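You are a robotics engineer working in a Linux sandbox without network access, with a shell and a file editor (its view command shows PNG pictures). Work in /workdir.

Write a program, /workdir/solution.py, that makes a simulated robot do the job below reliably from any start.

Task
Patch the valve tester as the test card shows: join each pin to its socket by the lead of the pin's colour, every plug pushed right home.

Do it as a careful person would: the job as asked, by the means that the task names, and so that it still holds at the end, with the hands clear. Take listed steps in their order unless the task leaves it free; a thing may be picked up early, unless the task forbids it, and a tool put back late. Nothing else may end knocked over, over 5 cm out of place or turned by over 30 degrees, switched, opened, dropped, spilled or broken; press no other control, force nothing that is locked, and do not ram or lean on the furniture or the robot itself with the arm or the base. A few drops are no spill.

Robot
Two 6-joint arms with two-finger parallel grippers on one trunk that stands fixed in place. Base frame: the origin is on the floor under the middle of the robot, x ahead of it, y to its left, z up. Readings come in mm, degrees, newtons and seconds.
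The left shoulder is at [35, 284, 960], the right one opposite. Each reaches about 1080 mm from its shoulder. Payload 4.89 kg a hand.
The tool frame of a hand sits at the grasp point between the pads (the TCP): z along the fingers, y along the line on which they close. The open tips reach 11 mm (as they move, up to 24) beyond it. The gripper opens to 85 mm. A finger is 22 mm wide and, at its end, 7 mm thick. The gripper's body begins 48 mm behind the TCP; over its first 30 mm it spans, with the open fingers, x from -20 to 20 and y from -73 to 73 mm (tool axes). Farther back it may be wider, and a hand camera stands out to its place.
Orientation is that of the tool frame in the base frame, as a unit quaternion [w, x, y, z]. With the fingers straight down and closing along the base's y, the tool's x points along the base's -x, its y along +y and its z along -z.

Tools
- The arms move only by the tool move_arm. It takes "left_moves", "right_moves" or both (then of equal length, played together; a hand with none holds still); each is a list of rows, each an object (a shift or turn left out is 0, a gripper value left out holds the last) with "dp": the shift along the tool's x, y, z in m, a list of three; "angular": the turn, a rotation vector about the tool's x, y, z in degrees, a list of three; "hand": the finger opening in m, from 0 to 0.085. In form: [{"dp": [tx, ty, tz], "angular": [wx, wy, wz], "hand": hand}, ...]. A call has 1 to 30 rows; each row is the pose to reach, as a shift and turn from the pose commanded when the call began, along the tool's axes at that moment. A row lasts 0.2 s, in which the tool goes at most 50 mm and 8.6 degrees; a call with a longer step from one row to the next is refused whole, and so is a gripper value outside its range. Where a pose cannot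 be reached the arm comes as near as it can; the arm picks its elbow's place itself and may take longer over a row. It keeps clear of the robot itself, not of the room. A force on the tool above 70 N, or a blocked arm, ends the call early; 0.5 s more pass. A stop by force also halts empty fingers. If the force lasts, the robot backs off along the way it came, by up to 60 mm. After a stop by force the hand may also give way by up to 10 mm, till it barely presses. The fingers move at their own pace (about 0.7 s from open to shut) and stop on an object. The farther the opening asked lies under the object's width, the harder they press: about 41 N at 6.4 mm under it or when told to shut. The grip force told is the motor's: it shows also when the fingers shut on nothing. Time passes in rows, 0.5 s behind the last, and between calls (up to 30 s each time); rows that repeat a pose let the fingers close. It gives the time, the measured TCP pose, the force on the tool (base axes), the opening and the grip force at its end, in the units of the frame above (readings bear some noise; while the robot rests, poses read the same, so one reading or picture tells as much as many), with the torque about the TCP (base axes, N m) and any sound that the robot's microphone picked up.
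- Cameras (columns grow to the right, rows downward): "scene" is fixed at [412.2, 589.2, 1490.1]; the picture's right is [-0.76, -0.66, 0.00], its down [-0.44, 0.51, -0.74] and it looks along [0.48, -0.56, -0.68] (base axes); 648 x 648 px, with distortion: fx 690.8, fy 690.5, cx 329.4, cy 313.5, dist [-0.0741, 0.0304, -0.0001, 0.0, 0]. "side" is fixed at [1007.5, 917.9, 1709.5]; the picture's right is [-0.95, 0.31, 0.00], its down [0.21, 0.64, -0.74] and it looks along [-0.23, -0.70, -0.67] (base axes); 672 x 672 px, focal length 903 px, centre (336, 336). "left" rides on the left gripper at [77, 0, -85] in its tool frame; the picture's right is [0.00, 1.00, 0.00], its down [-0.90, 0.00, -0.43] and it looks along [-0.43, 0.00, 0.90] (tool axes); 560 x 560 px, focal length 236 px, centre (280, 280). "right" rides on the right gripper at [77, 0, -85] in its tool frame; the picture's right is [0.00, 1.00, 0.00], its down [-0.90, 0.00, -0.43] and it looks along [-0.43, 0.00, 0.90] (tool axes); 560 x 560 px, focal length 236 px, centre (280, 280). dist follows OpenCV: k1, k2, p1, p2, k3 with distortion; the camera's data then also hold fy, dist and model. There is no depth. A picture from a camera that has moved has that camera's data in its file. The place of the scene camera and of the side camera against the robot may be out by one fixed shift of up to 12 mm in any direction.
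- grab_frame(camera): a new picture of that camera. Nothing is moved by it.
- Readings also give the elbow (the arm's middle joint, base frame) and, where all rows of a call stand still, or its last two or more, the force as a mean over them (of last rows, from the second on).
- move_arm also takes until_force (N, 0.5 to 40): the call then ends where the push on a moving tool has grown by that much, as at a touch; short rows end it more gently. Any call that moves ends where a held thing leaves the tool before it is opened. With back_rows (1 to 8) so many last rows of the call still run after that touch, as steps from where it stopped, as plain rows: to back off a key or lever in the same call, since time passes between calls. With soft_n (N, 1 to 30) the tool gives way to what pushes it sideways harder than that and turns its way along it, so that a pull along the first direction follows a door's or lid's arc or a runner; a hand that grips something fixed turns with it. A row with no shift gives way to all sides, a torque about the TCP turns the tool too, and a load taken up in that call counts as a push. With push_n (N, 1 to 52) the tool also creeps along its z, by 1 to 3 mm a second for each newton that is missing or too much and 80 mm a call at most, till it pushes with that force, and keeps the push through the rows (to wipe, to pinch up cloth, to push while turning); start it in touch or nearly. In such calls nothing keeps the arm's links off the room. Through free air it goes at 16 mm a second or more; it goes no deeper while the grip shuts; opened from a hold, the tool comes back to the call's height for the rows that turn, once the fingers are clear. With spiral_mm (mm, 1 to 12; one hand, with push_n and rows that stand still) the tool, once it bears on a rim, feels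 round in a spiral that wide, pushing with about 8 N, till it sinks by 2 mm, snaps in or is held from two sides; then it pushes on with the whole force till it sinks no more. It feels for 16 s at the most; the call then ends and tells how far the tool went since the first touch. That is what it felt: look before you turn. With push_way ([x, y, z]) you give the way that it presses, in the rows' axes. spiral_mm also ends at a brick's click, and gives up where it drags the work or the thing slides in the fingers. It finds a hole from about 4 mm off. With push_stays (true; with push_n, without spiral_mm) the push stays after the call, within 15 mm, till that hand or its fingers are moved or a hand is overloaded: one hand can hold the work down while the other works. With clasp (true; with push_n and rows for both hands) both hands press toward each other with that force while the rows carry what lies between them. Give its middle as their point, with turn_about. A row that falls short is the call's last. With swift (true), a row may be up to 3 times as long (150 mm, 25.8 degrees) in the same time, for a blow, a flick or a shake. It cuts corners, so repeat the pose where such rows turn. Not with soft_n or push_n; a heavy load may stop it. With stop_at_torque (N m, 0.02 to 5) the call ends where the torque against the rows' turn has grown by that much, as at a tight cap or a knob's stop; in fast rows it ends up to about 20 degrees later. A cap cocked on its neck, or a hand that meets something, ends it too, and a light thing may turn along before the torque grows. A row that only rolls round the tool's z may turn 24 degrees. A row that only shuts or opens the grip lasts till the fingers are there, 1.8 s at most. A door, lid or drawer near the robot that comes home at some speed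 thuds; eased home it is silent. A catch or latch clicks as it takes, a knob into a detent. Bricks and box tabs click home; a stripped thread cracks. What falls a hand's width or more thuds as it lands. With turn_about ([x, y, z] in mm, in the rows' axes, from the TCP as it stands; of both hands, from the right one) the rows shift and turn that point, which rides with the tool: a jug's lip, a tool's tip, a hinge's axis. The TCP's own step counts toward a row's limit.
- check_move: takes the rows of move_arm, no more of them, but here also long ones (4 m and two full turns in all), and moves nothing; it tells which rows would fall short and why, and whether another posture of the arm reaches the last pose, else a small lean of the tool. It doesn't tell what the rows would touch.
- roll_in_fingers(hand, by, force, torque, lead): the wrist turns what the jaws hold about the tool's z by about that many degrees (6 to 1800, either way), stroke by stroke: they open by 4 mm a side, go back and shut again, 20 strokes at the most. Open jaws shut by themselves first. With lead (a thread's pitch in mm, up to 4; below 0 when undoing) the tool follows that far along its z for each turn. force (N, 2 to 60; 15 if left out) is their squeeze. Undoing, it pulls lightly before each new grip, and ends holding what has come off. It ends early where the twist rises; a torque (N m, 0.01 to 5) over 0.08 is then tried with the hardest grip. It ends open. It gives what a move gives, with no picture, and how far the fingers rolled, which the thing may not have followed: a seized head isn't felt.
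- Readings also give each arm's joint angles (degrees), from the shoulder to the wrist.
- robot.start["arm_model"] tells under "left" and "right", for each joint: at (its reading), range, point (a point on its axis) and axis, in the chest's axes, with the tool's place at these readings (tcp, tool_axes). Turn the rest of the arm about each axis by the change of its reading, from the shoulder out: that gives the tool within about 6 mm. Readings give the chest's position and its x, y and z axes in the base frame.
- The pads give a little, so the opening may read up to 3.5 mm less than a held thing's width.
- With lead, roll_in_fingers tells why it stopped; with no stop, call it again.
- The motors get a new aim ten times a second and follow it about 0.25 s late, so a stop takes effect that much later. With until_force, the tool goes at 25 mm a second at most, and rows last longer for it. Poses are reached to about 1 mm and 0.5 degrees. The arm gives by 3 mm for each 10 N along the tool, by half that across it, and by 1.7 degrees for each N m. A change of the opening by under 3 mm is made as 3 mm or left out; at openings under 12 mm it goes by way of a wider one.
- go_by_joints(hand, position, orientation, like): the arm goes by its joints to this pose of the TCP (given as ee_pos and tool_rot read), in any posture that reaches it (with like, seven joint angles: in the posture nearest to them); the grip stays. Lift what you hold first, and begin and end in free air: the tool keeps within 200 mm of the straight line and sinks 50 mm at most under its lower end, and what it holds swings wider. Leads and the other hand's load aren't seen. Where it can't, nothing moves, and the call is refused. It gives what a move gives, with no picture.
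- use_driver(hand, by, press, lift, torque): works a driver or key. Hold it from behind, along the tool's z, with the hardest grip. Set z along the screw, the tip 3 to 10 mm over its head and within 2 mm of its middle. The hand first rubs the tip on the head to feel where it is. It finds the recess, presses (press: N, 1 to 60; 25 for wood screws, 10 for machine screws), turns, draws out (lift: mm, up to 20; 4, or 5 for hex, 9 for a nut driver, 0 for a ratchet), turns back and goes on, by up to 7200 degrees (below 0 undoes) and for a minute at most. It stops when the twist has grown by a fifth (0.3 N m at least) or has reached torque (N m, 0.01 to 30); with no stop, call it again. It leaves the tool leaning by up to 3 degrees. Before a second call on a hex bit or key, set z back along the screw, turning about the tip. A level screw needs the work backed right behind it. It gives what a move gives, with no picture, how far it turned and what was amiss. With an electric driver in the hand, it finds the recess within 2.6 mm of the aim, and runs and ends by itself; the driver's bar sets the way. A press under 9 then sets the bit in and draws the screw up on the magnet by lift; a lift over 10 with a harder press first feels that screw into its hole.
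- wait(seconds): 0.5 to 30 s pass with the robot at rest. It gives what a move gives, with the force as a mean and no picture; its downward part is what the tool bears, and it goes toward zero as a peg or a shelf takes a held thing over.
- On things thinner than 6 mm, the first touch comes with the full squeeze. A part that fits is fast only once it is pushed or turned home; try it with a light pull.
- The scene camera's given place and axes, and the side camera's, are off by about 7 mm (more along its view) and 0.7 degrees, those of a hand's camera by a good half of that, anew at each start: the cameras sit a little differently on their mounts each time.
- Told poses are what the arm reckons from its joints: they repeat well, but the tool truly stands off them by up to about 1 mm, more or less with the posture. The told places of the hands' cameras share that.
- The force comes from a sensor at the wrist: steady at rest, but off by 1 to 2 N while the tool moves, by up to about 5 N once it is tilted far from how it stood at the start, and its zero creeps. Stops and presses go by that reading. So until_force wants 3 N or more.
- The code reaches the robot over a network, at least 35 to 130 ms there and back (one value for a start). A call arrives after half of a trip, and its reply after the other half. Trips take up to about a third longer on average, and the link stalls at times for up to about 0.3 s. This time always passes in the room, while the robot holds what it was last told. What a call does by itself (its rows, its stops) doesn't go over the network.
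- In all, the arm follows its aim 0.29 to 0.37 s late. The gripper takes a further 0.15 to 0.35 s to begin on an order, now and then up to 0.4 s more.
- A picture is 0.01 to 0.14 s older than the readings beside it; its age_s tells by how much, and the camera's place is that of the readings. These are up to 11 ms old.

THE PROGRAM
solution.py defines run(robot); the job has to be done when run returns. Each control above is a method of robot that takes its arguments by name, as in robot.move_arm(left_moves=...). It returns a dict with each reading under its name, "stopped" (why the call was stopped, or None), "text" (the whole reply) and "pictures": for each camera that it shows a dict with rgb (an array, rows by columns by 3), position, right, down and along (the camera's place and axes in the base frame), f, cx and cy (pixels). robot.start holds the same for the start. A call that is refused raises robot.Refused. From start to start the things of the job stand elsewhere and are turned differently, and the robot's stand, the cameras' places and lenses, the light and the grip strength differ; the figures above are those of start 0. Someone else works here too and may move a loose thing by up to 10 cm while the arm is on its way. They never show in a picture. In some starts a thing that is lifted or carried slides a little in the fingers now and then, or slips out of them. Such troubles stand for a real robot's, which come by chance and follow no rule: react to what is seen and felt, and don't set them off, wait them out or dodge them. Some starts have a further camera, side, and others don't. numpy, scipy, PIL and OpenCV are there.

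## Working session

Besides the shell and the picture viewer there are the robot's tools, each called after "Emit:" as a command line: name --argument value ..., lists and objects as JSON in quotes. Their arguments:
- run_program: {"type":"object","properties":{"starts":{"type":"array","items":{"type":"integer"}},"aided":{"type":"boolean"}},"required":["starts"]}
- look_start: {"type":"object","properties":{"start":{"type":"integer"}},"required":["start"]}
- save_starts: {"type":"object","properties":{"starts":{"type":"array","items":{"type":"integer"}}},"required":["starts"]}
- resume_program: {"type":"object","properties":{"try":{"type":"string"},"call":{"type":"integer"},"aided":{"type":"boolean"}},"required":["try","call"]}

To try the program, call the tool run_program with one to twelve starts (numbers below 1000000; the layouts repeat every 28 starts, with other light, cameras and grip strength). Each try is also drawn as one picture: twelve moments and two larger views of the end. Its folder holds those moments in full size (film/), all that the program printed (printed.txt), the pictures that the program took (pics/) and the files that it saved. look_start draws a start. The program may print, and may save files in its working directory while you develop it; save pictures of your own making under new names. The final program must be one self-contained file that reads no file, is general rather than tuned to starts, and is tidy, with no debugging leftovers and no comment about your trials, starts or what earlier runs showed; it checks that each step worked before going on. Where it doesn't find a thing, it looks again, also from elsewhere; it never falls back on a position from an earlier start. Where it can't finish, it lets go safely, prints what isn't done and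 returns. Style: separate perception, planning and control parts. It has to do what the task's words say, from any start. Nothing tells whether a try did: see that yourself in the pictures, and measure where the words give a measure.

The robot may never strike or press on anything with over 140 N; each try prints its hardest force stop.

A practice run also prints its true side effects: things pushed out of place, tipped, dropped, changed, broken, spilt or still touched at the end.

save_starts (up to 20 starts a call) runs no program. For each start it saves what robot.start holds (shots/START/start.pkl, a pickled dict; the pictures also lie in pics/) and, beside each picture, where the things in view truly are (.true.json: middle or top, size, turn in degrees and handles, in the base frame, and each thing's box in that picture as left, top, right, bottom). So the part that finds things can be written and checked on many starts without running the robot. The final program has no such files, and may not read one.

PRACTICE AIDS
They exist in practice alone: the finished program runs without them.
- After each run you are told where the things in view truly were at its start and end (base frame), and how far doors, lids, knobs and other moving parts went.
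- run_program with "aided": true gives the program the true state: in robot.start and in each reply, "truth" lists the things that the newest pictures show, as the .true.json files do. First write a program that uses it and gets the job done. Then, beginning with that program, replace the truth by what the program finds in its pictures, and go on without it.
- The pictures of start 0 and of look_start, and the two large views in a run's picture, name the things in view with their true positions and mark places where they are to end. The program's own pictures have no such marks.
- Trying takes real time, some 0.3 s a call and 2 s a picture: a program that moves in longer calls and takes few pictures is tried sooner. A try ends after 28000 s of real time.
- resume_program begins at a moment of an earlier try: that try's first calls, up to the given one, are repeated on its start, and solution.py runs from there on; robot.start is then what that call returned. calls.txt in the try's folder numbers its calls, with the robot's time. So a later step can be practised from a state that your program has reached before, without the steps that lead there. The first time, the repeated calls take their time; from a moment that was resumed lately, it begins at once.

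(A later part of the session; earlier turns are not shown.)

```bash
cd /workdir && cat src/80_job.py
```

```text
# ========================================================================= the job

class Job:
    """Surveys the bench, then patches lead after lead."""

    SETBACKS_A_LEAD = 10
    RESISTANCE = 7.0

    def __init__(self, robot):
        self.arms, self.plan = Arms(robot), Planner(robot.start)
        self.targets = {colour: SOCKET_ROW.index(CARD[colour]) for colour in PIN_ROW}
        self.leads, self.levels, self.covered, self.overviews = {}, {}, set(), []
        self.grips, self.rough, self.misses, self.trail, self.trace = {}, set(), 0, [], None
        self.seated = {colour: [] for colour in PIN_ROW}

    # --- moving

    def travel(self, goals, openings=None, hanging=None, pace=Arms.ROW_MM):
        """Bring hands to their goals through free air."""
        widths = {hand: max(self.arms.opening(hand), (openings or {}).get(hand, 0)) for hand in HANDS}
        stages = self.plan.route(self.arms.poses(), goals, widths, hanging)
        self.go(*stages, openings=openings, pace=pace)

    def go(self, *stages, **options):
        if not self.arms.move(*stages, **options):
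            raise Setback("a move ended early (%s)" % (self.arms.reading["stopped"] or "it fell short"))
        if not all(self.arms.holds(hand) for hand in self.grips):
            raise Setback("a plug left the fingers")

    def creep(self, *stages):
        """Go where leads may be in the way, and stop at any resistance."""
        self.go(*stages, until_force=self.RESISTANCE)

    def enter(self, stages):
        """Creep through stages, and keep the way back."""
        for stage in stages:
            self.trail.append({hand: self.arms.pose(hand) for hand in stage})
            self.creep(stage)

    def leave(self):
        """Go back the way that was entered."""
        while self.trail:
            self.arms.move(self.trail.pop(), until_force=2 * self.RESISTANCE)

    def settle(self, hand, pose):
        """Take out what a move has left between a hand and its pose."""
        for _ in range(2):
            distance, angle = gap(self.arms.pose(hand), pose)
            if distance > 0.8 or angle > 0.6:
                self.go({hand: pose}, pace=15)

    def view_from(self, hand, pose, **options):
        self.travel({hand: pose}, **options)
        return self.arms.look(hand)

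    def views_from(self, hand, poses):
        """Views from those of the poses that the hand can take."""
        return [self.view_from(hand, pose) for pose in poses if self.plan.is_free(hand, pose)]

    def rest(self, hand):
        if gap(self.arms.pose(hand), resting(hand))[0] > 10:
            self.travel({hand: resting(hand)})

    # --- surveying

    def survey(self):
        """Find the tester, the card, the bench's ends and the leads, and put the cameras right."""
        self.rest("right")
        for y in (-40, 160, -160):
            first = self.view_from("left", Pose(np.array([740.0, y, 980.0]), FINGERS_DOWN))
            tester, score = search_tester(first, (771, 781, 791))
            if score > 0.5:
                break
        else:
            raise Setback("the tester is not in sight")
        self.plan.tester, self.plan.wall = tester, tester.origin[1] - 550
        panel, cards, benches = [first], [], []
        for hand in HANDS:
            side, middle = SIDE[hand], tester.origin + tester.uphill * 25
            panel += self.views_from(hand, [looking(middle, *place) for place in (
                (200, 5, 180, 0), (200, 22, 180, 0), (190, 35, 180 - 40 * side, -45 * side),
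                (190, 30, 180 + 30 * side, 40 * side), (170, 50, 180, 0))])
            cards.append(self.view_from(hand, Pose(tester.origin + (-10, 70 * side, 200),
                                                   leaning(70, -EX))))
            benches += self.look_over_bench(hand)
            self.rest(hand)
        tester, self.arms.mounts, counts, miss = calibrate(panel, tester, self.arms.mounts)
        note("calibrated", tester.origin, tester.yaw, self.arms.mounts, counts, miss)
        self.plan.tester = tester
        for hand in HANDS:
            self.arms.palettes[hand] = Palette([view for view in panel if view.hand == hand], tester)
        for view in cards + benches:
            view.set_mount(self.arms.mounts[view.hand])
            view.palette = self.arms.palettes[view.hand]
        self.plan.card, fit = find_card(cards, tester)
        self.plan.front, self.plan.wall = bench_ends(benches, tester)
        note("room", self.plan.card.origin, fit, self.plan.front, self.plan.wall)
        finds = lying_leads(benches, tester)
        self.leads = {colour: [find.plug for find in pair] for colour, pair in finds.items()}
        self.levels = {colour: np.mean([find.level for find in pair]) for colour, pair in finds.items()}
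        for view in benches:
            self.covered |= covered_leads(view, self.leads, tester.bench)
        self.overviews = benches
        note("leads", {c: [(round(f.fit, 2), f.plug.middle, round(f.level, 2)) for f in p]
                       for c, p in finds.items()}, self.covered)
        dump("survey", (tester.origin, tester.yaw, self.arms.mounts,
                        {h: p.__dict__ for h, p in self.arms.palettes.items()}))

    def look_over_bench(self, hand):
        origin = self.plan.tester.origin
        return self.views_from(hand, [Pose(origin + (ahead, 270 * SIDE[hand], 110), leaning(lean, -EX))
                                      for ahead, lean in ((-60, 5), (70, 20))])

    def tester_has_moved(self, hand, mark):
        """Look whether the tester still stands where it did; if not, find it anew."""
        view, before = self.arms.look(hand), self.plan.tester
        tester, count = follow_tester(view, before, mark, 4.0)
        note("tester", tester.origin - before.origin, tester.yaw - before.yaw, count)
        if count < 3:
            found, score = search_tester(view, [before.origin[2]])
            if found:
                found, count = follow_tester(view, found, mark, 5.0)
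                tester = found if count >= 4 else tester
            note("searched", found and found.origin - before.origin, score, count)
        if np.linalg.norm(tester.socket(*mark) - before.socket(*mark)) < 4:
            return False
        self.plan.tester = Tester([*tester.origin[:2], before.origin[2]], tester.yaw)
        return True

    # --- lifting a lead

    def plugs_in_view(self, view, colour, middle, reach):
        twin = TWINS.get(colour)
        finds = lying_plugs(view, colour, self.plan.tester, middle, reach)
        if twin in self.levels and colour in self.levels and not self.seated[twin]:
            finds = [find for find in finds if abs(find.level - self.levels[colour])
                     < abs(find.level - self.levels[twin])]
        return [find.plug for find in finds[:2]]

    def search(self, colour):
        """Look over the bench for a lead that is not where it was."""
        for hand, pose in self.plan.search_poses(self.plan.station() if self.trace is None else self.trace):
            self.rest(OTHER[hand])
            view = self.view_from(hand, pose)
            plugs = self.plugs_in_view(view, colour, view.tool.p, 300)
            if plugs:
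                self.leads[colour] = plugs
                self.overviews.append(view)
                return
        raise Setback("the lead is not in sight")

    def aim_at_plug(self, colour):
        """Bring a hand over a plug of a lying lead: the hand, the plug, the grip's pose, the view."""
        hands, here, bench = HANDS, None, self.plan.tester.bench
        self.trace = self.leads[colour][0].middle
        view = min(self.overviews[::-1], key=lambda view: np.linalg.norm(view.position - self.trace))
        for attempt in range(4):
            def clutter(pose):
                moved = gap(here, pose)[1] / 40 + gap(here, pose)[0] / 100 if attempt else 0
                return 25 * clutter_under(view, pose, bench) + moved

            hand, plug, pose, approach = self.plan.pick(hands, self.leads[colour], clutter)
            note("pick", colour, plug, tilt_and_roll(pose.R), clutter_under(view, pose, bench))
            if attempt == 3 or attempt and np.all(np.less(gap(here, approach), (50, 15))):
                return hand, plug, pose, view
            self.rest(OTHER[hand])
            view = self.view_from(hand, approach, openings={hand: OPEN_TO_PICK})
            hands, here = [hand], view.tool
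            self.leads[colour] = self.plugs_in_view(view, colour, plug.middle, 150)
            if not self.leads[colour]:
                raise Setback("the lead is not where it was")

    def lower(self, hand, pose):
        """Bring the fingertips down to the bench. False if they land on something thick."""
        above = shifted(pose, UP * 16)
        self.trail = [{hand: shifted(pose, UP * 50)}]
        self.go({hand: above}, pace=25)
        self.settle(hand, above)
        self.arms.move({hand: pose}, pace=4, until_force=4)
        return self.arms.pose(hand).p[2] < pose.p[2] + 4.5

    def make_room(self, hand, plug, pose, view):
        """Part a plug from what lies close beside it, by opening the fingers between their leads."""
        spot = plug.at(PLUG_END + 14) + crowded_side(view, plug) * 8.7
        rake = shifted(pose, across(spot - pose.p - pose.R[:, 2] * FINGER_TIP, UP))
        if self.plan.margin({hand: rake}, {hand: 40.0}) > LEAST_MARGIN:
            self.go({hand: shifted(pose, UP * 16)}, pace=15)
            self.arms.grip(hand, SHUT)
            self.lower(hand, rake)
            self.arms.grip(hand, 40.0)
            peek(self, hand)

    def pick_up(self, colour):
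        """Grip one plug of a lying lead and lift it."""
        if not self.leads.get(colour):
            self.search(colour)
        hand, plug, pose, view = self.aim_at_plug(colour)
        if not (self.lower(hand, pose) and 9.5 < self.arms.grip(hand, SHUT) < 18):
            peek(self, hand)
            self.arms.grip(hand, max(OPEN_TO_PICK, self.arms.opening(hand) + 6))
            if clutter_under(view, pose, self.plan.tester.bench) > 0.1:
                self.make_room(hand, plug, pose, view)
            raise Setback("the fingers missed the plug")
        self.note_grip(hand, plug)
        self.rough.add(hand)
        del self.leads[colour]
        self.leave()

    def note_grip(self, hand, plug):
        """Remember how a plug sits in the fingers, which have centred it."""
        held = plug.in_tool(self.arms.pose(hand))
        self.grips[hand] = Plug(held.tip * (1, 0, 1), unit(held.axis * (1, 0, 1)))
        self.rough.discard(hand)
        note("grip", hand, self.grips[hand])

    # --- passing plugs from hand to hand

    def present(self, hand):
        """Let the lead in this hand hang at the station."""
        grip = self.grips[hand]
        if np.linalg.norm(hanging_place(grip.in_base(self.arms.pose(hand))) - self.plan.station()) > 10:
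            self.rest(OTHER[hand])
            widths = {h: self.arms.opening(h) for h in HANDS}
            self.creep(*self.plan.lifting(self.arms.poses(), hand, grip, widths))
            self.travel({hand: self.plan.holding(hand, grip)}, hanging=(hand, grip), pace=30)

    def watch_hanging(self, hand, colour, veer):
        """Find the plug that hangs from the other hand, once it has stopped swinging."""
        holder = self.arms.pose(OTHER[hand])
        middle = hanging_place(self.grips[OTHER[hand]].in_base(holder))
        for more in (0, 20, -20):
            first, second = self.plan.watching(hand, middle, veer + more)
            if min(self.plan.margin({hand: pose, OTHER[hand]: holder}, dict.fromkeys(HANDS, OPEN_TO_TAKE))
                   for pose in (first, second)) < LEAST_MARGIN:
                continue
            self.travel({hand: first}, openings={hand: OPEN_TO_TAKE})
            self.arms.wait(4)
            views = [self.arms.look(hand), self.view_from(hand, second)]
            plug, fit = hanging_plug(views, colour, middle, (70, 70, 55))
            note("hanging", plug, fit, "expected", middle, "held", self.grips[OTHER[hand]].in_base(holder))
            if fit > 0.45:
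                middle = plug.middle
            if fit > LEAST_FIT:
                return plug, views
        raise Setback("no plug hangs from the hand")

    def take_hanging(self, hand, colour):
        """Take the plug that hangs from the other hand; after a miss, from another side."""
        self.present(OTHER[hand])
        holder = self.arms.pose(OTHER[hand])
        veer, slant = ((0, 0), (20, 6), (-20, 6))[self.misses % 3]
        grip = slanted_grip(BEST_GRIP.slant + slant)
        self.misses += 1
        plug, views = self.watch_hanging(hand, colour, veer)
        self.go({hand: backed(self.plan.taking(hand, plug, grip, holder, veer), 50)}, pace=25)
        plug, fit = fit_plug(views + [self.arms.look(hand)], colour, plug, (2, 2, 2), (4, 4))
        note("refit", plug, fit)
        if fit < 0.45:
            raise Setback("the hanging plug does not keep still")
        pose = self.plan.taking(hand, plug, grip, holder, veer)
        self.go({hand: pose}, pace=15)
        self.settle(hand, pose)
        width = self.arms.grip(hand, SHUT)
        self.note_grip(hand, plug)
        grip, fit = held_plug(self.arms.look(hand), self.grips[hand])
        note("TAKEN", width, grip.in_base(self.arms.pose(hand)), grip.slant, grip.tip - self.grips[hand].tip, fit)
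        if not (10.5 < width < 13.5 and is_fit_to_plug(grip)):
            self.release(hand)
            raise Setback("the hanging plug was not caught well")
        self.grips[hand], self.misses = grip, 0

    def let_hang(self, hand):
        """Lower this hand's plug under the other hand and let it go."""
        self.swing(self.plan.letting_hang(hand, self.grips))
        self.release(hand)

    def swing(self, goals):
        self.go(*self.plan.swing(self.arms.poses(), self.grips, goals), pace=30)

    def release(self, hand):
        """Open the fingers and draw them back from a hanging plug."""
        self.grips.pop(hand)
        self.arms.grip(hand, OPEN_TO_TAKE)
        self.go({hand: backed(self.arms.pose(hand), 60)}, pace=20)

    # --- plugging in

    def depth(self, hand, tester):
        """How deep the held pin is in the panel."""
        return -float(tester.height(self.grips[hand].in_base(self.arms.pose(hand)).tip))

    def sink(self, hand, tester, depth, force):
        """Lower the held pin until it is this deep in the panel or meets this force; tell its depth."""
        self.arms.feel(hand, -tester.normal * (depth - self.depth(hand, tester)), force)
        if self.arms.is_blocked() or not self.arms.holds(hand):
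            raise Setback("the arm is blocked, or the plug has left the fingers")
        return self.depth(hand, tester)

    def check_grip(self, hand, mark, azimuth):
        if not is_fit_to_plug(self.grips[hand]):
            self.rough.add(hand)
            raise Setback("the plug has shifted in the fingers")
        if self.plan.plugging_margin(hand, self.grips[hand], mark, azimuth) < LEAST_MARGIN:
            raise Setback("the arm would come too near the bench")

    def feel_panel(self, hand, mark, azimuth):
        """Stand the held pin on the panel beside its socket, to see just where both of them are."""
        view = self.arms.look(hand)
        tester, count = follow_tester(view, self.plan.tester, mark, 4.0)
        seen, fit = held_plug(view, self.grips[hand])
        note("hover", tester.origin - self.plan.tester.origin, count, seen.tip, seen.slant, fit)
        pose = plugging(tester, self.grips[hand], mark, azimuth, 10)
        self.creep({hand: shifted(pose, pose.R[:, 1] * 5.5)})
        depth = self.sink(hand, tester, 12, 6)
        if depth < -5:
            depth = self.sink(hand, tester, 12, 12)
        view = self.arms.look(hand)
        tester, count = follow_tester(view, tester, mark, 3.0)
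        self.grips[hand], fit = held_plug(view, self.grips[hand], tester)
        note("touch", depth, tester.origin - self.plan.tester.origin, count, self.grips[hand].tip, self.grips[hand].slant, fit)
        view.name and dump(view.name[:4] + "_touch", (tester.origin, tester.yaw, tuple(self.grips[hand]), mark))
        self.check_grip(hand, mark, azimuth)
        return tester

    def find_hole(self, hand, tester, mark, azimuth):
        """Dab with the held pin on its socket's middle and round it, until it goes in."""
        aim = plugging(tester, self.grips[hand], mark, azimuth, 2.5)
        ways = np.array([unit(across(aim.R[:, 0], tester.normal)), aim.R[:, 1]])
        for offset in DABS:
            lifted = shifted(self.arms.pose(hand), tester.normal * (2.5 + self.depth(hand, tester)))
            self.go({hand: lifted}, {hand: shifted(aim, offset @ ways)}, pace=6)
            depths = [0.0, self.sink(hand, tester, 9, 7)]
            while depths[-2] + 0.5 < depths[-1] < 4:
                depths.append(self.sink(hand, tester, 9, 9))
            note("DAB", offset, depths[1:], ways @ (self.grips[hand].in_base(self.arms.pose(hand)).tip - tester.socket(*mark)))
            if depths[-1] >= 4:
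                return
        self.rough.add(hand)
        raise Setback("the pin does not find its hole")

    def regrip(self, hand, tester, mark):
        """Loosen the fingers, so that the hole sets its plug straight, and grip it again."""
        plug = Plug(tester.socket(*mark) - tester.normal * self.depth(hand, tester), -tester.normal)
        self.arms.grip(hand, 16.0)
        self.arms.grip(hand, SHUT)
        self.note_grip(hand, plug)

    def push_home(self, hand, tester, mark):
        """Push a plug whose pin is in its hole, harder and harder, until it snaps home."""
        for force in (24, 32, 40):
            depth = self.sink(hand, tester, PIN_END + 22, force)
            note("PUSH", force, depth, self.arms.heard("snap"))
            if self.arms.heard("snap"):
                return
            if depth > 5.5:
                self.regrip(hand, tester, mark)
        if depth > 11:
            self.arms.press(hand, self.grips[hand].axis, 52)
        if not self.arms.heard("snap"):
            self.rough.add(hand)
            raise Setback("the plug does not go home")

    def draw_back(self, hand):
        """Open the fingers and draw them out of the wiring, shedding any lead that hangs on them."""
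        self.grips.pop(hand, None)
        self.trail = []
        self.arms.grip(hand, OPEN_AT_PANEL)
        self.arms.move({hand: backed(self.arms.pose(hand), 140)}, until_force=self.RESISTANCE)
        for way in self.plan.sheddings(hand, self.arms.pose(hand)):
            if not self.arms.reading["stopped"]:
                return
            note("SHED"); peek(self, hand, "scene")
            self.arms.move(*way, until_force=self.RESISTANCE)

    def plug_in(self, hand, colour, mark, azimuth):
        """Push the held plug home from a little above its socket, and let it go."""
        above = self.arms.pose(hand)
        try:
            tester = self.feel_panel(hand, mark, azimuth)
            self.find_hole(hand, tester, mark, azimuth)
            self.push_home(hand, tester, mark)
        except Setback:
            peek(self, hand)
            pose, normal = self.arms.pose(hand), self.plan.tester.normal
            self.arms.move({hand: shifted(pose, normal * ((above.p - pose.p) @ normal))}, pace=5)
            raise
        peek(self, hand)
        self.seated[colour].append(mark)
        self.draw_back(hand)

    def plug_first(self, colour):
        """Bring both plugs to the panel and plug one into the upper row."""
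        plan = self.plan
        upper, lower = (1, self.targets[colour]), (0, PIN_ROW.index(colour))
        ways = {hand: (plan.plugging_way(hand, self.grips[hand], upper),
                       plan.plugging_way(OTHER[hand], self.grips[OTHER[hand]], lower)) for hand in HANDS}
        first = min(HANDS, key=lambda hand: ways[hand][0][0] + ways[hand][1][0])
        note("ways", ways, first)
        for hand, (cost, _) in zip((first, OTHER[first]), ways[first]):
            if cost > 50:
                self.rough.add(hand)
                raise Setback("the plug cannot be brought to its socket as it is held")
        azimuth = ways[first][0][1]
        high, *stages = plan.entering(first, self.grips[first], upper, azimuth)
        self.swing(high)
        if self.tester_has_moved(OTHER[first], upper):
            raise Setback("the tester has moved")
        self.enter(stages)
        self.plug_in(first, colour, upper, azimuth)

    def plug_second(self, colour):
        """Plug the held end into the pin of the lead's colour."""
        (hand, grip), = self.grips.items()
        mark = (0, PIN_ROW.index(colour))
        self.rest(OTHER[hand])
        cost, azimuth = self.plan.plugging_way(hand, grip, mark)
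        if cost > 50:
            self.rough.add(hand)
            raise Setback("the plug cannot be brought to its pin as it is held")
        before, *stages = self.plan.entering(hand, grip, mark, azimuth)
        self.creep(before)
        self.enter(stages)
        self.plug_in(hand, colour, mark, azimuth)

    def pull_out(self, colour):
        """Take a lead out of the panel again, because its free end is lost or badly held."""
        mark, holders = self.seated[colour][0], list(self.grips)
        (_, azimuth), hand = min((self.plan.plugging_way(hand, BEST_GRIP, mark), hand)
                                 for hand in HANDS if hand not in holders)
        *ways_out, low = self.plan.entering(hand, BEST_GRIP, mark, azimuth)
        if holders:
            self.creep({OTHER[hand]: low[OTHER[hand]]})
        else:
            self.rest(OTHER[hand])
        home = plugging(self.plan.tester, BEST_GRIP, mark, azimuth, -PIN_END)
        outward = self.plan.tester.uphill * 25
        self.travel({hand: shifted(backed(home, 140), outward)}, openings={hand: OPEN_AT_PANEL})
        self.enter([{hand: shifted(backed(home, 50), outward)}, {hand: backed(home, 50)}])
        tester, _ = follow_tester(self.arms.look(hand), self.plan.tester, mark, 4.0)
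        self.enter([{hand: plugging(tester, BEST_GRIP, mark, azimuth, -PIN_END)}])
        gripped = 10.5 < self.arms.grip(hand, SHUT) < 13.5
        if gripped:
            self.note_grip(hand, Plug(tester.socket(*mark) - tester.normal * PIN_END, -tester.normal))
            self.arms.feel(hand, tester.normal * (PIN_END + LOW), 25)
        if not gripped or self.depth(hand, tester) > 0:
            self.draw_back(hand)
            raise Setback("the plug does not come out")
        peek(self, hand)
        self.seated[colour].remove(mark)
        self.trail = [{h: stage[h] for h in self.grips} for stage in ways_out]
        self.leave()

    # --- the whole

    def step(self, colour):
        """Do the next thing for a lead, by what the hands hold and what is plugged in."""
        rough = [hand for hand in self.grips if hand in self.rough]
        if self.seated[colour]:
            self.plug_second(colour) if self.grips and not rough else self.pull_out(colour)
        elif not self.grips:
            self.pick_up(colour)
        elif len(self.grips) == 1:
            self.take_hanging(OTHER[next(iter(self.grips))], colour)
        elif rough:
            self.let_hang(rough[0])
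        else:
            self.plug_first(colour)

    def patch(self, colour):
        """Patch one lead, going on from wherever a setback leaves it."""
        setbacks = 0
        while len(self.seated[colour]) < 2:
            try:
                self.step(colour)
            except Setback as setback:
                note("SETBACK", colour, setback)
                print("%s lead: %s" % (colour, setback))
                peek(self, "left", "right", "scene")
                self.recover()
                setbacks += 1
                if setbacks > self.SETBACKS_A_LEAD:
                    raise
        self.plan.patched.append(tuple(self.seated[colour]))

    def recover(self):
        """Take stock of what the hands still hold, and bring them back into free air."""
        self.arms.wait(1)
        for hand in [hand for hand in self.grips if not self.arms.holds(hand)]:
            self.trace = self.grips.pop(hand).in_base(self.arms.pose(hand)).middle
        self.leave()
```

```bash
cd /workdir && cat src/10_camera.py src/20_panel.py src/35_room.py
```

```text
# ====================================================================== perception

class View:
    """A hand camera's picture, with the camera's place put right for its mount."""

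    def __init__(self, hand, picture, tool, opening, mount, palette):
        self.hand, self.picture, self.tool, self.opening = hand, picture, tool, opening
        self.rgb = np.asarray(picture["rgb"], np.float32)
        self.f = float(picture["f"])
        self.centre = np.array([picture["cx"], picture["cy"]], float) - 0.5
        told = np.column_stack([picture["right"], picture["down"], picture["along"]])
        self.told = Pose(np.asarray(picture["position"], float), told)
        self.set_mount(mount)
        self.palette, self.matches = palette, {}

    def set_mount(self, mount):
        self.position = self.told.p + self.told.R @ mount[:3]
        self.axes = self.told.R @ cv2.Rodrigues(np.radians(mount[3:]))[0]

    def project(self, points):
        seen = (np.asarray(points, float) - self.position) @ self.axes
        return self.centre + self.f * seen[..., :2] / np.maximum(seen[..., 2:], 1e-3)

    def rays(self, pixels):
        flat = (np.asarray(pixels, float) - self.centre) / self.f
        return unit(np.concatenate([flat, np.ones_like(flat[..., :1])], -1) @ self.axes.T)

    def on_plane(self, pixels, point, normal):
        rays = self.rays(pixels)
        reach = np.dot(point - self.position, normal) / (rays @ normal)
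        return self.position + rays * reach[..., None]

    def sample(self, points, image=None):
        """The image's values where a two-dimensional array of points shows; 0 outside."""
        pixels = np.clip(self.project(points), -99, 9999).astype(np.float32)
        return cv2.remap(self.rgb if image is None else image,
                         pixels[..., 0], pixels[..., 1], cv2.INTER_LINEAR)

    def match(self, colour):
        if colour not in self.matches:
            self.matches[colour] = self.palette.match(self.rgb, colour) * self.clear()
        return self.matches[colour]

    def solid(self):
        """Where the picture shows anything but the bare bench and the hand's own fingers."""
        if None not in self.matches:
            self.matches[None] = self.palette.solid(self.rgb) * self.clear()
        return self.matches[None]

    def clear(self):
        """1 where the picture shows the room, 0 where the hand's own fingers are."""
        mask = np.ones(self.rgb.shape[:2], np.float32)
        half, tip = self.opening / 2, finger_tip(self.opening)
        for side in (-1, 1):
            pad = [(half, tip + 1), (half + 9, tip + 1), (half, tip - 42), (half + 12, tip - 42)]
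            link = [(half, tip - 42), (half + 16, tip - 34), (55 + half / 2, -62), (8, -55), (8, -90)]
            palm = [(0, -47), (22, -47), (45, -70), (0, -90)]
            for outline, width in ((pad, 12), (link, 14), (palm, 18)):
                corners = np.array([(x, side * y, z) for x in (-width, width) for y, z in outline])
                pixels = self.project(self.tool.p + corners @ self.tool.R.T)
                cv2.fillConvexPoly(mask, cv2.convexHull(pixels.astype(np.int32)), 0.0)
        return mask


def level_grid(xs, ys, height):
    x, y = np.meshgrid(xs, ys, indexing="ij")
    return np.stack([x, y, np.full_like(x, height, dtype=float)], -1)


# --- the tester

# The white pin has the panel's own colour, so it is of no use as a mark.
MARKS = [(row, column) for row in (0, 1) for column in range(9) if (row, column) != (0, 8)]


def disc_map(view, xs, ys, height, radius):
    """How much each place of a level plane looks like a disc on the pale panel."""
    pale = view.sample(level_grid(xs, ys, height)).min(axis=2)
    step = xs[1] - xs[0]
    offsets = np.arange(-8, 9) * step
    distance = np.hypot(*np.meshgrid(offsets, offsets))
    inner = (distance < radius - 3).astype(np.float32)
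    inside = cv2.filter2D(pale, -1, inner / inner.sum())
    arcs = []
    for angle in np.arange(0, 360, 60):
        dx, dy = heading(angle)[:2] * (radius + 5) / step
        arcs.append(cv2.warpAffine(cv2.blur(pale, (3, 3)), np.float32([[1, 0, dx], [0, 1, dy]]),
                                   pale.shape[::-1]))
    around = np.sort(arcs, axis=0)[1]
    return np.clip((around - inside) / (around + inside + 40), 0, 0.3)


def search_tester(view, heights):
    """The place where the pattern of sockets fits best, and how well (0 to 1)."""
    step = 2.0
    xs, ys = np.arange(450, 1200, step), np.arange(-600, 600, step)
    rise = ROW_GAP * np.sin(np.radians(SLOPE))
    best, best_score = None, 0.0
    for height in heights:
        maps = [cv2.dilate(disc_map(view, xs, ys, height + rise * row, DISC_RADII[row]),
                           np.ones((3, 3))) for row in (0, 1)]
        for yaw in np.arange(-40, 41, 2.0):
            pattern = Tester(np.zeros(3), yaw)
            total = np.zeros_like(maps[0])
            for row, column in MARKS:
                dx, dy = np.round(pattern.socket(row, column)[:2] / step).astype(int)
                total += np.roll(maps[row], (-dx, -dy), axis=(0, 1))
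            total = cv2.blur(total, (3, 3)) / (0.3 * len(MARKS))
            i, j = np.unravel_index(total.argmax(), total.shape)
            if total[i, j] > best_score:
                best, best_score = Tester([xs[i], ys[j], height], yaw), float(total[i, j])
    return best, best_score


def find_disc(view, tester, mark, reach):
    """The pixel of a socket's middle, from the rim of its disc; None if it is hidden."""
    radius = DISC_RADII[mark[0]]
    angles = np.linspace(0, 2 * np.pi, 36, endpoint=False)
    spokes = np.column_stack([np.cos(angles), np.sin(angles)])
    plane = np.array([tester.row, tester.uphill])
    centre = tester.socket(*mark)
    for span in (reach, 2.0):
        radii = np.arange(radius - span - 1.5, radius + span + 1.6, 0.25)
        colour = view.sample(centre + (spokes @ plane)[:, None] * radii[:, None])
        pale = cv2.GaussianBlur(colour.min(axis=2), (7, 1), 1.5)
        rise = pale[:, 8:] - pale[:, :-8]
        peak = np.clip(rise.argmax(axis=1), 1, rise.shape[1] - 2)
        before, top, after = (rise[np.arange(36), peak + k] for k in (-1, 0, 1))
        fine = np.clip(0.5 * (after - before) / (2 * top - before - after + 1e-6), -1, 1)
        miss = radii[4] + 0.25 * (peak + fine) - radius
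        sharp = top > max(12.0, 0.5 * np.percentile(top, 75))
        if sharp.sum() < 20:
            return None
        model = np.column_stack([spokes, np.ones(36)])
        weight = sharp.astype(float)
        for _ in range(6):
            fit = np.linalg.lstsq(model * weight[:, None], miss * weight, rcond=None)[0]
            left = miss - model @ fit
            weight = sharp / np.sqrt(1 + (left / 0.4) ** 2)
        centre = centre + fit[:2] @ plane
    if (sharp & (np.abs(left) < 0.6)).sum() < 24 or abs(fit[2]) > 0.8:
        return None
    return view.project(centre)


def find_discs(view, tester, reach=3.0):
    found = {mark: find_disc(view, tester, mark, reach) for mark in MARKS}
    return {mark: pixel for mark, pixel in found.items() if pixel is not None}


def disc_errors(view, tester, discs):
    if not discs:
        return np.zeros(0)
    points = np.array([tester.socket(*mark) for mark in discs])
    return (view.project(points) - np.array(list(discs.values()))).ravel()


def follow_tester(view, tester, mark, reach):
    """The tester as a view shows it round one socket, and how many sockets bear that out.

    reach is how far it may lie from where it is thought to be, in mm.
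    """
    before = tester
    for span in (reach, 2.0):
        discs = find_discs(view, tester, span)
        if not discs:
            return tester, 0
        doubts = np.repeat([0.4 + np.linalg.norm(tester.socket(*other) - tester.socket(*mark)) / 50
                            for other in discs], 2)

        def errors(x):
            guess = Tester(before.origin + x[:3], before.yaw + x[3])
            return np.append(disc_errors(view, guess, discs) / doubts, x / (reach, reach, 1, reach / 10))

        x = least_squares(errors, np.zeros(4), loss="soft_l1").x
        tester = Tester(before.origin + x[:3], before.yaw + x[3])
    return tester, len(discs)


def calibrate(views, tester, mounts):
    """Fit the tester's place and the cameras' mounts to views of the sockets."""
    for reach in (5.0, 3.0, 2.0):
        discs = [find_discs(view, tester, reach) for view in views]

        def errors(x):
            guess = Tester(x[:3], x[3])
            for view in views:
                view.set_mount(x[4:10] if view.hand == "left" else x[10:16])
            spread = np.tile([4.0, 4.0, 4.0, 0.4, 0.4, 0.4], 2)
            return np.concatenate([disc_errors(view, guess, seen) / 0.6
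                                   for view, seen in zip(views, discs)] + [x[4:] / spread])

        start = np.concatenate([tester.origin, [tester.yaw], mounts["left"], mounts["right"]])
        x = least_squares(errors, start, loss="soft_l1").x
        misses = errors(x)[:-12] * 0.6
        tester, mounts = Tester(x[:3], x[3]), {"left": x[4:10], "right": x[10:16]}
    counts = [len(seen) for seen in discs]
    return tester, mounts, counts, float(np.sqrt(np.mean(misses ** 2))) if len(misses) else 99.0


# --- the card and the bench

def find_card(views, tester):
    """The place of the test card, from its pale edges, and how well they fit (0 to 1)."""
    shares = np.linspace(0.06, 0.94, 12)
    half, ones = CARD_WIDTH / 2, np.ones_like(shares)
    edges = np.vstack([np.column_stack(edge) for edge in (
        (half * (2 * shares - 1), 0 * ones, 0 * ones, ones),
        (half * (2 * shares - 1), CARD_HEIGHT * ones, 0 * ones, -ones),
        (-half * ones, CARD_HEIGHT * shares, ones, 0 * ones),
        (half * ones, CARD_HEIGHT * shares, -ones, 0 * ones))])

    def score(x, margins):
        yaw, lean = np.radians(x[:, 3:4]), np.radians(CARD_LEAN)
        row = np.hstack([np.sin(yaw), -np.cos(yaw), 0 * yaw])[:, None]
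        rise = np.cross(UP, row) * np.sin(lean) + UP * np.cos(lean)
        total = 0
        for view in views:
            for margin in margins:
                for way in (1, -1):
                    flat = edges[:, :2] + way * margin * edges[:, 2:]
                    points = x[:, None, :3] + row * flat[:, :1] + rise * flat[:, 1:]
                    total = total + way * view.sample(points, view.match("white")).mean(axis=1)
        return total / len(views) / len(margins)

    start = [*(tester.origin + tester.back * 210 + UP * 70), tester.yaw]
    rough, _ = climb(lambda x: score(x, (8, 20, 40)), start, (50, 70, 12, 8))
    best, fit = climb(lambda x: score(x, (2, 4)), rough, (8, 8, 6, 3))
    return Card(best[:3], best[3]), fit


def bench_ends(views, tester):
    """Where the bare bench ends at its front and at its right, as x and y."""
    step = 4.0
    xs, ys = np.arange(400, 1100, step), np.arange(-1000, 600, step)
    grid = level_grid(xs, ys, tester.bench)
    bare = np.max([view.sample(grid, view.clear() - view.solid())
                   for view in views], axis=0) > 0.5
    return (float(xs[np.argmax(bare.sum(axis=1) * step > 200)]),
            float(ys[np.argmax(bare.sum(axis=0) * step > 100)]))


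def covered_leads(view, leads, height):
    """Pairs (lower, upper) of those leads (colour: plugs) that lie across each other."""
    offsets = np.arange(-320, 321.0)
    grid = level_grid(view.tool.p[0] + offsets, view.tool.p[1] + offsets, height + 3)

    def parts(mask, plugs):
        labels = cv2.connectedComponents(mask.astype(np.uint8))[1]
        cells = [np.round(plug.middle - grid[0, 0])[:2].clip(0, 640).astype(int) for plug in plugs]
        return labels, [labels[i, j] for i, j in cells]

    shown = {colour: view.sample(grid, view.match(colour)) > 0.4 for colour in leads}
    bodies, broken = {}, []
    for colour, plugs in leads.items():
        labels, own = parts(shown[colour], plugs)
        body = np.isin(labels, [label for label in own if label])
        bodies[colour] = cv2.dilate(body.astype(np.uint8), np.ones((5, 5))) > 0
        if len(set(own)) == 2 and all(own):
            broken.append(colour)
    return {(colour, other) for colour in broken for other in leads if other != colour
            and len(set(parts(shown[colour] | bodies[other], leads[colour])[1])) == 1}
```

```bash
cd /workdir && cat src/30_plugs.py
```

```text
# --- colours

# Twins have nearly the same tint and differ in brightness; the darker one comes first.
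TWIN_PAIRS = (("grey", "white"), ("brown", "orange"))
TWINS = {**dict(TWIN_PAIRS), **{light: dark for dark, light in TWIN_PAIRS}}


def tint(rgb):
    """A colour without its brightness, as two numbers."""
    rgb = np.asarray(rgb, np.float32)
    logs = 1.15 * np.log(rgb + 0.12 * rgb.max(axis=-1, keepdims=True) + 5)
    return logs @ np.float32([[0.707, 0.408], [0.0, -0.816], [-0.707, 0.408]])


def brightness(rgb):
    return np.log(np.max(rgb, axis=-1) + 6)


class Palette:
    """How one camera shows the bench and the nine colours, taken from the tester's pins."""

    def __init__(self, views, tester):
        angles = np.linspace(0, 2 * np.pi, 24, endpoint=False)[:, None]
        ring = 7.5 * (np.cos(angles) * tester.row + np.sin(angles) * tester.uphill)
        pins = np.array([tester.socket(0, column) for column in range(9)])
        strip = pins * [1, 1, 0] + UP * tester.bench - tester.back * 65
        discs = np.median([np.median(view.sample(pins[:, None] + ring), 1) for view in views], 0)
        bench = np.median([np.median(view.sample(strip[None])[0], 0) for view in views], 0)
        self.tints = dict(zip(PIN_ROW, tint(discs)))
        self.neutral, self.bench = self.tints["grey"], tint(bench)

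    def shaded(self, colour, share):
        """The colour's tint, paled by gloss (share under 1) or deepened by shade."""
        return self.neutral + share * (self.tints[colour] - self.neutral)

    def match(self, rgb, colour):
        """For each pixel, how much it shows this colour rather than the bench (0 to 1)."""
        tints, own = tint(rgb), self.shaded(colour, 0.9)
        edge, share = segment_distance(tints, self.bench, own)
        deep = self.shaded(colour, 1.9) + 0.35 * (self.neutral - self.bench)
        off = np.minimum(edge, segment_distance(tints, own, deep)[0])
        lit = np.clip((rgb.max(axis=-1) - 14) / 14, 0, 1)
        if colour in ("grey", "white"):
            lit = np.clip((rgb.max(axis=-1) - 30) / 20, 0, 1)
        return (np.clip(1.5 * share - 0.25, 0, 1) * np.clip(2 - off / 0.14, 0, 1) * lit
                ).astype(np.float32)

    def solid(self, rgb):
        """For each pixel, how much it differs from the bare bench (0 to 1)."""
        off = np.linalg.norm(tint(rgb) - self.bench, axis=-1)
        return np.clip(off / 0.12 - 0.7, 0, 1).astype(np.float32)

    def is_like(self, rgb, colour):
        """Whether a barrel has the tint of this colour or of its twin."""
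        def miss(name):
            return segment_distance(tint(rgb), self.shaded(name, 0.85), self.shaded(name, 1.4))[0]

        return min(PIN_ROW, key=miss) in (colour, TWINS.get(colour))


# --- plugs

def climb(score, start, spread, rounds=9, count=500):
    """The best numbers near start, by drawing guesses ever closer round the best so far."""
    random = np.random.default_rng(0)
    mean, scatter = np.asarray(start, float), np.diag(np.square(spread).astype(float))
    for _ in range(rounds):
        guesses = random.multivariate_normal(mean, scatter, count, method="eigh")
        guesses[0] = mean
        best = guesses[np.argsort(score(guesses))[-count // 14:]]
        mean, scatter = best.mean(axis=0), 0.15 * scatter + 1.1 * np.cov(best.T)
    return mean, float(score(mean[None])[0])


def plug_outline():
    """Test points in (+) and beside (-) a plug: length, rim, margin, offset and weight.

    Seen at a slant, an end of the barrel bulges by its rim; a margin is kept in the picture.
    """
    points = []
    for side in (-1, 1):
        for length in np.linspace(PIN_END + 3, BARREL_END - 3, 5):
            points += [(length, 0, 0, side * 2.0, 0.5), (length, 0, 0, side * 4.8, 1.0),
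                       (length, 0, 0, side * 7.2, -1.0), (length, 0, 0, side * 9.0, -0.5)]
        for end, way in ((PIN_END, -1), (BARREL_END, 1)):
            for margin in (1.2, 3.0):
                points += [(end, way * 4.0, -way * margin, side * 4.5, 1.0),
                           (end, way * 4.0, way * margin, side * 4.8, -1.0)]
        points += [(BARREL_END + 5, 0, 0, side * 1.5, 1.0), (PIN_END - 9, 0, 0, side * 3.3, -0.5),
                   (PLUG_END + 4 + side * 3, 0, 0, 0, 1.0), (-5 + side * 2, 0, 0, 0, -1.0)]
    points = np.array(points)
    points[:, 4] /= points[:, 4].clip(0).sum()
    return points.T


PLUG_OUTLINE = plug_outline()
LEAST_FIT = 0.53


def outline_score(view, image, tips, axes):
    """How well plugs at these places fit a picture of their colour (up to 1)."""
    length, rim, margin, offset, weight = PLUG_OUTLINE
    rays = unit(tips - axes * BARREL_MIDDLE - view.position)
    cosine = np.abs(np.sum(axes * rays, axis=1, keepdims=True))
    sine = np.sqrt(np.maximum(1 - cosine ** 2, 0.1))
    lengths = length + (rim * cosine + margin) / sine
    points = (tips[:, None] - axes[:, None] * lengths[..., None]
              + unit(np.cross(axes, rays))[:, None] * offset[:, None])
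    seen = view.sample(points, image)
    return seen @ weight - np.abs(seen @ (np.minimum(weight, 0) * np.sign(offset)))


def plug_edges(sides):
    """Points on a plug's outline: length, offset, bulge, outward way (forward, aside), weight.

    sides are the lengths at which the barrel's sides can be seen.
    """
    points = [(2.0, 0.0, 0.0, 2.0, 1, 0, 2.0)]
    for side in (-1, 1):
        points += [(length, side * PIN_RADIUS, 0, 0, 0, side, 0.5) for length in (3, 6, 9, 12)]
        points += [(length, side * BARREL_RADIUS, 0, 0, 0, side, 1.0) for length in sides]
        points += [(length, side * (4.2 - 0.17 * (length - BARREL_END)), 0, 0, 0, side, 0.7)
                   for length in (51, 53, 55)]
        points += [(PIN_END, side * offset, np.sqrt(BARREL_RADIUS ** 2 - offset ** 2), 0, 1, 0, 1.0)
                   for offset in (0.8, 3.0, 3.8, 4.6)]
        points += [(BARREL_END, side * 5.0, -3.3, 0, -1, 0, 2.5), (PLUG_END, side * 2.0, -1.5, 0, -1, 0, 1.0)]
    points = np.array(points, float)
    points[:, 6] /= points[:, 6].sum()
    return points.T


FREE_EDGES, HELD_EDGES = plug_edges(np.linspace(20, 45, 6)), plug_edges((18.5, 20.0, 21.5))


def edge_score(view, edges, tips, axes, reach):
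    """How well the outlines of plugs at these places lie on the picture's edges (up to 1)."""
    length, offset, bulge, cap, forward, aside, weight = (column[:, None] for column in edges)
    centres = tips[:, None] - axes[:, None] * length
    rays = unit(centres - view.position)
    sides = unit(np.cross(axes[:, None], rays))
    fronts = np.cross(rays, sides)
    cosine = np.abs(np.sum(axes[:, None] * rays, axis=2, keepdims=True))
    points = centres + sides * offset + fronts * (bulge * cosine + cap)
    step = reach * (fronts * forward + sides * aside)
    inner, outer = (np.log(view.sample(points + way * step) + 15) for way in (-1, 1))
    contrast = np.linalg.norm(outer - inner, axis=2)
    return contrast / (contrast + 0.3) @ weight[:, 0]


def fit_plug(views, colour, guess, shift, swing):
    """The plug near guess that best fits its colour and the edges in the views, and how well.

    shift is the doubt about its place along x, y and z, swing that about its sideways
    and its upward turn.
    """
    level = frame(guess.axis, np.cross(UP if abs(guess.axis[2]) < 0.9 else EX, guess.axis))
    spread = np.array([*shift, *swing], float)

    def places(x):
        axes = unit(guess.axis + np.radians(x[:, 3:]) @ level[:, :2].T)
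        return guess.middle + x[:, :3] + axes * BARREL_MIDDLE, axes

    def by_colour(x):
        return np.mean([outline_score(view, view.match(colour), *places(x)) for view in views], 0)

    def by_edges(x):
        return np.mean([edge_score(view, FREE_EDGES, *places(x),
                                   0.8 * np.linalg.norm(guess.middle - view.position) / view.f)
                        for view in views], 0)

    def doubt(x):
        return np.sum((x / spread) ** 2, axis=1)

    rough, _ = climb(lambda x: by_colour(x) - 0.004 * doubt(x), np.zeros(5), spread, rounds=6)
    best, _ = climb(lambda x: by_edges(x) + 0.2 * by_colour(x) - 0.002 * doubt(x - rough),
                    rough, 0.6 * spread, rounds=7, count=400)
    tips, axes = places(best[None])
    return Plug(tips[0], axes[0]), float(by_colour(best[None])[0] + by_edges(best[None])[0]) / 2


def rough_plugs(views, colour, places, axes, count):
    """The best few plugs with their middle at one of these places, along one of these axes."""
    fits = np.zeros((len(axes), len(places)))
    for view in views if len(places) else []:
        image = cv2.GaussianBlur(view.match(colour), (0, 0), 1.0)
        for fit, axis in zip(fits, axes):
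            fit += outline_score(view, image, places + axis * BARREL_MIDDLE,
                                 np.broadcast_to(axis, places.shape)) / len(views)
    best, plugs = fits.max(axis=0), []
    while len(plugs) < count and np.any(best > 0.25):
        i = best.argmax()
        axis = axes[fits[:, i].argmax()]
        plugs.append(Plug(places[i] + axis * BARREL_MIDDLE, axis))
        best[plugs[-1].distance(places) < 9] = 0
    return plugs


def filled_places(views, colour, grid, allowed=True):
    """Those points of a grid round which every view shows the colour."""
    points = grid.reshape(len(grid), -1, 3)
    filled = allowed * np.min([view.sample(points, cv2.blur(view.match(colour), (5, 5)))
                               for view in views], axis=0)
    order = np.argsort(-filled.ravel())[:min(6000, int((filled > 0.5).sum()))]
    return points.reshape(-1, 3)[order]


def barrel_colours(view, plug):
    """The colour of a lying plug's barrel, and that of the bench beside it."""
    side = unit(np.cross(plug.axis, plug.middle - view.position))
    line = np.array([plug.at(length) for length in np.linspace(PIN_END + 4, BARREL_END - 4, 12)])
    inside = view.sample(line[:, None] + side * np.linspace(-3, 3, 5)[:, None]).reshape(-1, 3)
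    beside = view.sample(line[:, None] + side * np.array([[-20], [-14], [14], [20]])).reshape(-1, 3)
    bare = beside[np.argsort(view.palette.solid(beside), kind="stable")[:30]]
    return np.median(inside, axis=0), np.median(bare, axis=0)


Find = namedtuple("Find", "fit plug level")


def lying_plugs(view, colour, tester, middle, reach):
    """The plugs of a colour that lie on the bench round middle, best first.

    Plugs of its twin may be among them; a find's level, its brightness over the bench, tells.
    """
    offsets = np.arange(-reach, reach, 2.0)
    grid = level_grid(middle[0] + offsets, middle[1] + offsets, tester.bench + BARREL_RADIUS)
    bare = cv2.blur(view.sample(grid, 1 - view.solid()), (25, 25))
    crowded = cv2.blur(view.sample(grid, view.match(colour)), (13, 13))
    places = filled_places([view], colour, grid,
                           (bare > 0.3) & (crowded < 0.8) & (tester.distance(grid) > 0))
    axes = np.array([heading(angle) for angle in range(0, 360, 12)])
    found = []
    for guess in rough_plugs([view], colour, places, axes, 6):
        if tester.hides(guess.middle, view.position):
            continue
        turned = Plug(guess.at(2 * BARREL_MIDDLE), -guess.axis)
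        plug, fit = max((fit_plug([view], colour, start, (2, 2, 0.01), (5, 0.01))
                         for start in (guess, turned)), key=lambda result: result[1])
        barrel, bench = barrel_colours(view, plug)
        if fit > LEAST_FIT and view.palette.is_like(barrel, colour):
            found.append(Find(fit, plug, float(brightness(barrel) - brightness(bench))))
    return distinct(found)


def distinct(found):
    """Of finds at the same place only the best; the best come first."""
    kept = []
    for find in sorted(found, key=lambda find: -find.fit):
        if all(other.plug.distance(find.plug.middle) > 9 for other in kept):
            kept.append(find)
    return kept


def lying_leads(views, tester):
    """The plugs of all nine leads, as far as the views show them: {colour: finds}."""
    found = {colour: [find for view in views
                      for find in lying_plugs(view, colour, tester, view.tool.p, 300)]
             for colour in PIN_ROW if colour != "white"}
    leads = {colour: distinct(finds)[:2] for colour, finds in found.items() if colour not in TWINS}
    for dark, light in TWIN_PAIRS:
        four = sorted(distinct(found[dark] + found.get(light, []))[:4], key=lambda find: find.level)
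        if len(four) == 4 and four[2].level + four[3].level > four[0].level + four[1].level + 0.4:
            leads[dark], leads[light] = four[:2], four[2:]
    return {colour: finds for colour, finds in leads.items() if len(finds) == 2}


def clutter_under(view, pose, height):
    """How much lies where the open fingers of this pose come down or close (0 to 1)."""
    foot = pose.p + pose.R[:, 2] * FINGER_TIP
    along, aside = unit(across(pose.R[:, 0], UP)), unit(across(pose.R[:, 1], UP))
    offsets = np.array([*range(-22, -9), *range(10, 23)], float)
    points = foot + along * np.arange(-16, 13, 2.0)[:, None, None] + aside * offsets[:, None]
    points[..., 2] = height + 5
    return float(view.sample(points, view.solid()).mean())


def crowded_side(view, plug):
    """The level way from a lying plug toward that side on which more lies close to its barrel."""
    aside = unit(np.cross(UP, plug.axis))
    line = np.array([plug.at(length) for length in np.linspace(PIN_END, BARREL_END, 8)])
    return max((aside, -aside), key=lambda way: view.sample(
        line[:, None] + way * np.arange(9, 22, 2.0)[:, None], view.solid()).mean())


def hanging_plug(views, colour, middle, reach):
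    """The plug that hangs within reach (x, y, z) of middle, from two views or more."""
    xs, ys, zs = (np.arange(c - r, c + r + 1, 2.5) for c, r in zip(middle, reach))
    grid = np.stack(np.meshgrid(xs, ys, zs, indexing="ij"), -1)
    axes = [-UP] + [unit(heading(angle) * slant - UP)
                    for slant in (0.25, 0.55) for angle in range(0, 360, 45)]
    guesses = rough_plugs(views, colour, filled_places(views, colour, grid), np.array(axes), 3)
    fits = [fit_plug(views, colour, guess, (2.5, 2.5, 2.5), (8, 8)) for guess in guesses]
    return max(fits, key=lambda result: result[1], default=(None, 0.0))


def held_plug(view, grip, touched=None):
    """How a plug sits in the fingers, from the hand's own view, and how well that fits.

    The view tells neither the plug's slant nor how far off it is, so the plug is taken to
    have slid along itself. If its pin stands on the panel of the touched tester, a shift
    across shows too; most of a large one comes from a turn about the pinch.
    """
    ways = np.array([grip.axis, EY, np.cross(EY, grip.axis)])

    def places(x):
        pivot = (x[:, 2] - np.clip(x[:, 2], -1.2, 1.2)) / (PINCH - PIN_END)
        angles = np.radians(grip.slant) + pivot
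        axes = np.column_stack([np.sin(angles), 0 * angles, np.cos(angles)])
        tips = grip.at(PIN_END) + x @ ways + axes * PIN_END
        tips, axes = view.tool.p + tips @ view.tool.R.T, axes @ view.tool.R.T
        if touched:
            tips = tips - axes * (touched.height(tips) / (axes @ touched.normal))[:, None]
        return tips, axes

    spread = np.array([0.01, 0.6, 3.5] if touched else [5.0, 0.6, 0.01])

    def score(x, reach):
        doubt = np.sum(np.log1p((x / (2.0, 0.7, 1.5)) ** 2), axis=1)
        return edge_score(view, HELD_EDGES, *places(x), reach) - 0.02 * doubt

    rough, _ = climb(lambda x: score(x, 1.0), np.zeros(3), spread, rounds=4)
    best, _ = climb(lambda x: score(x, 0.5), rough, spread / 4, rounds=5)
    tips, axes = places(best[None])
    fit = float(edge_score(view, HELD_EDGES, tips, axes, 0.5)[0])
    return Plug(tips[0], axes[0]).in_tool(view.tool), fit
```

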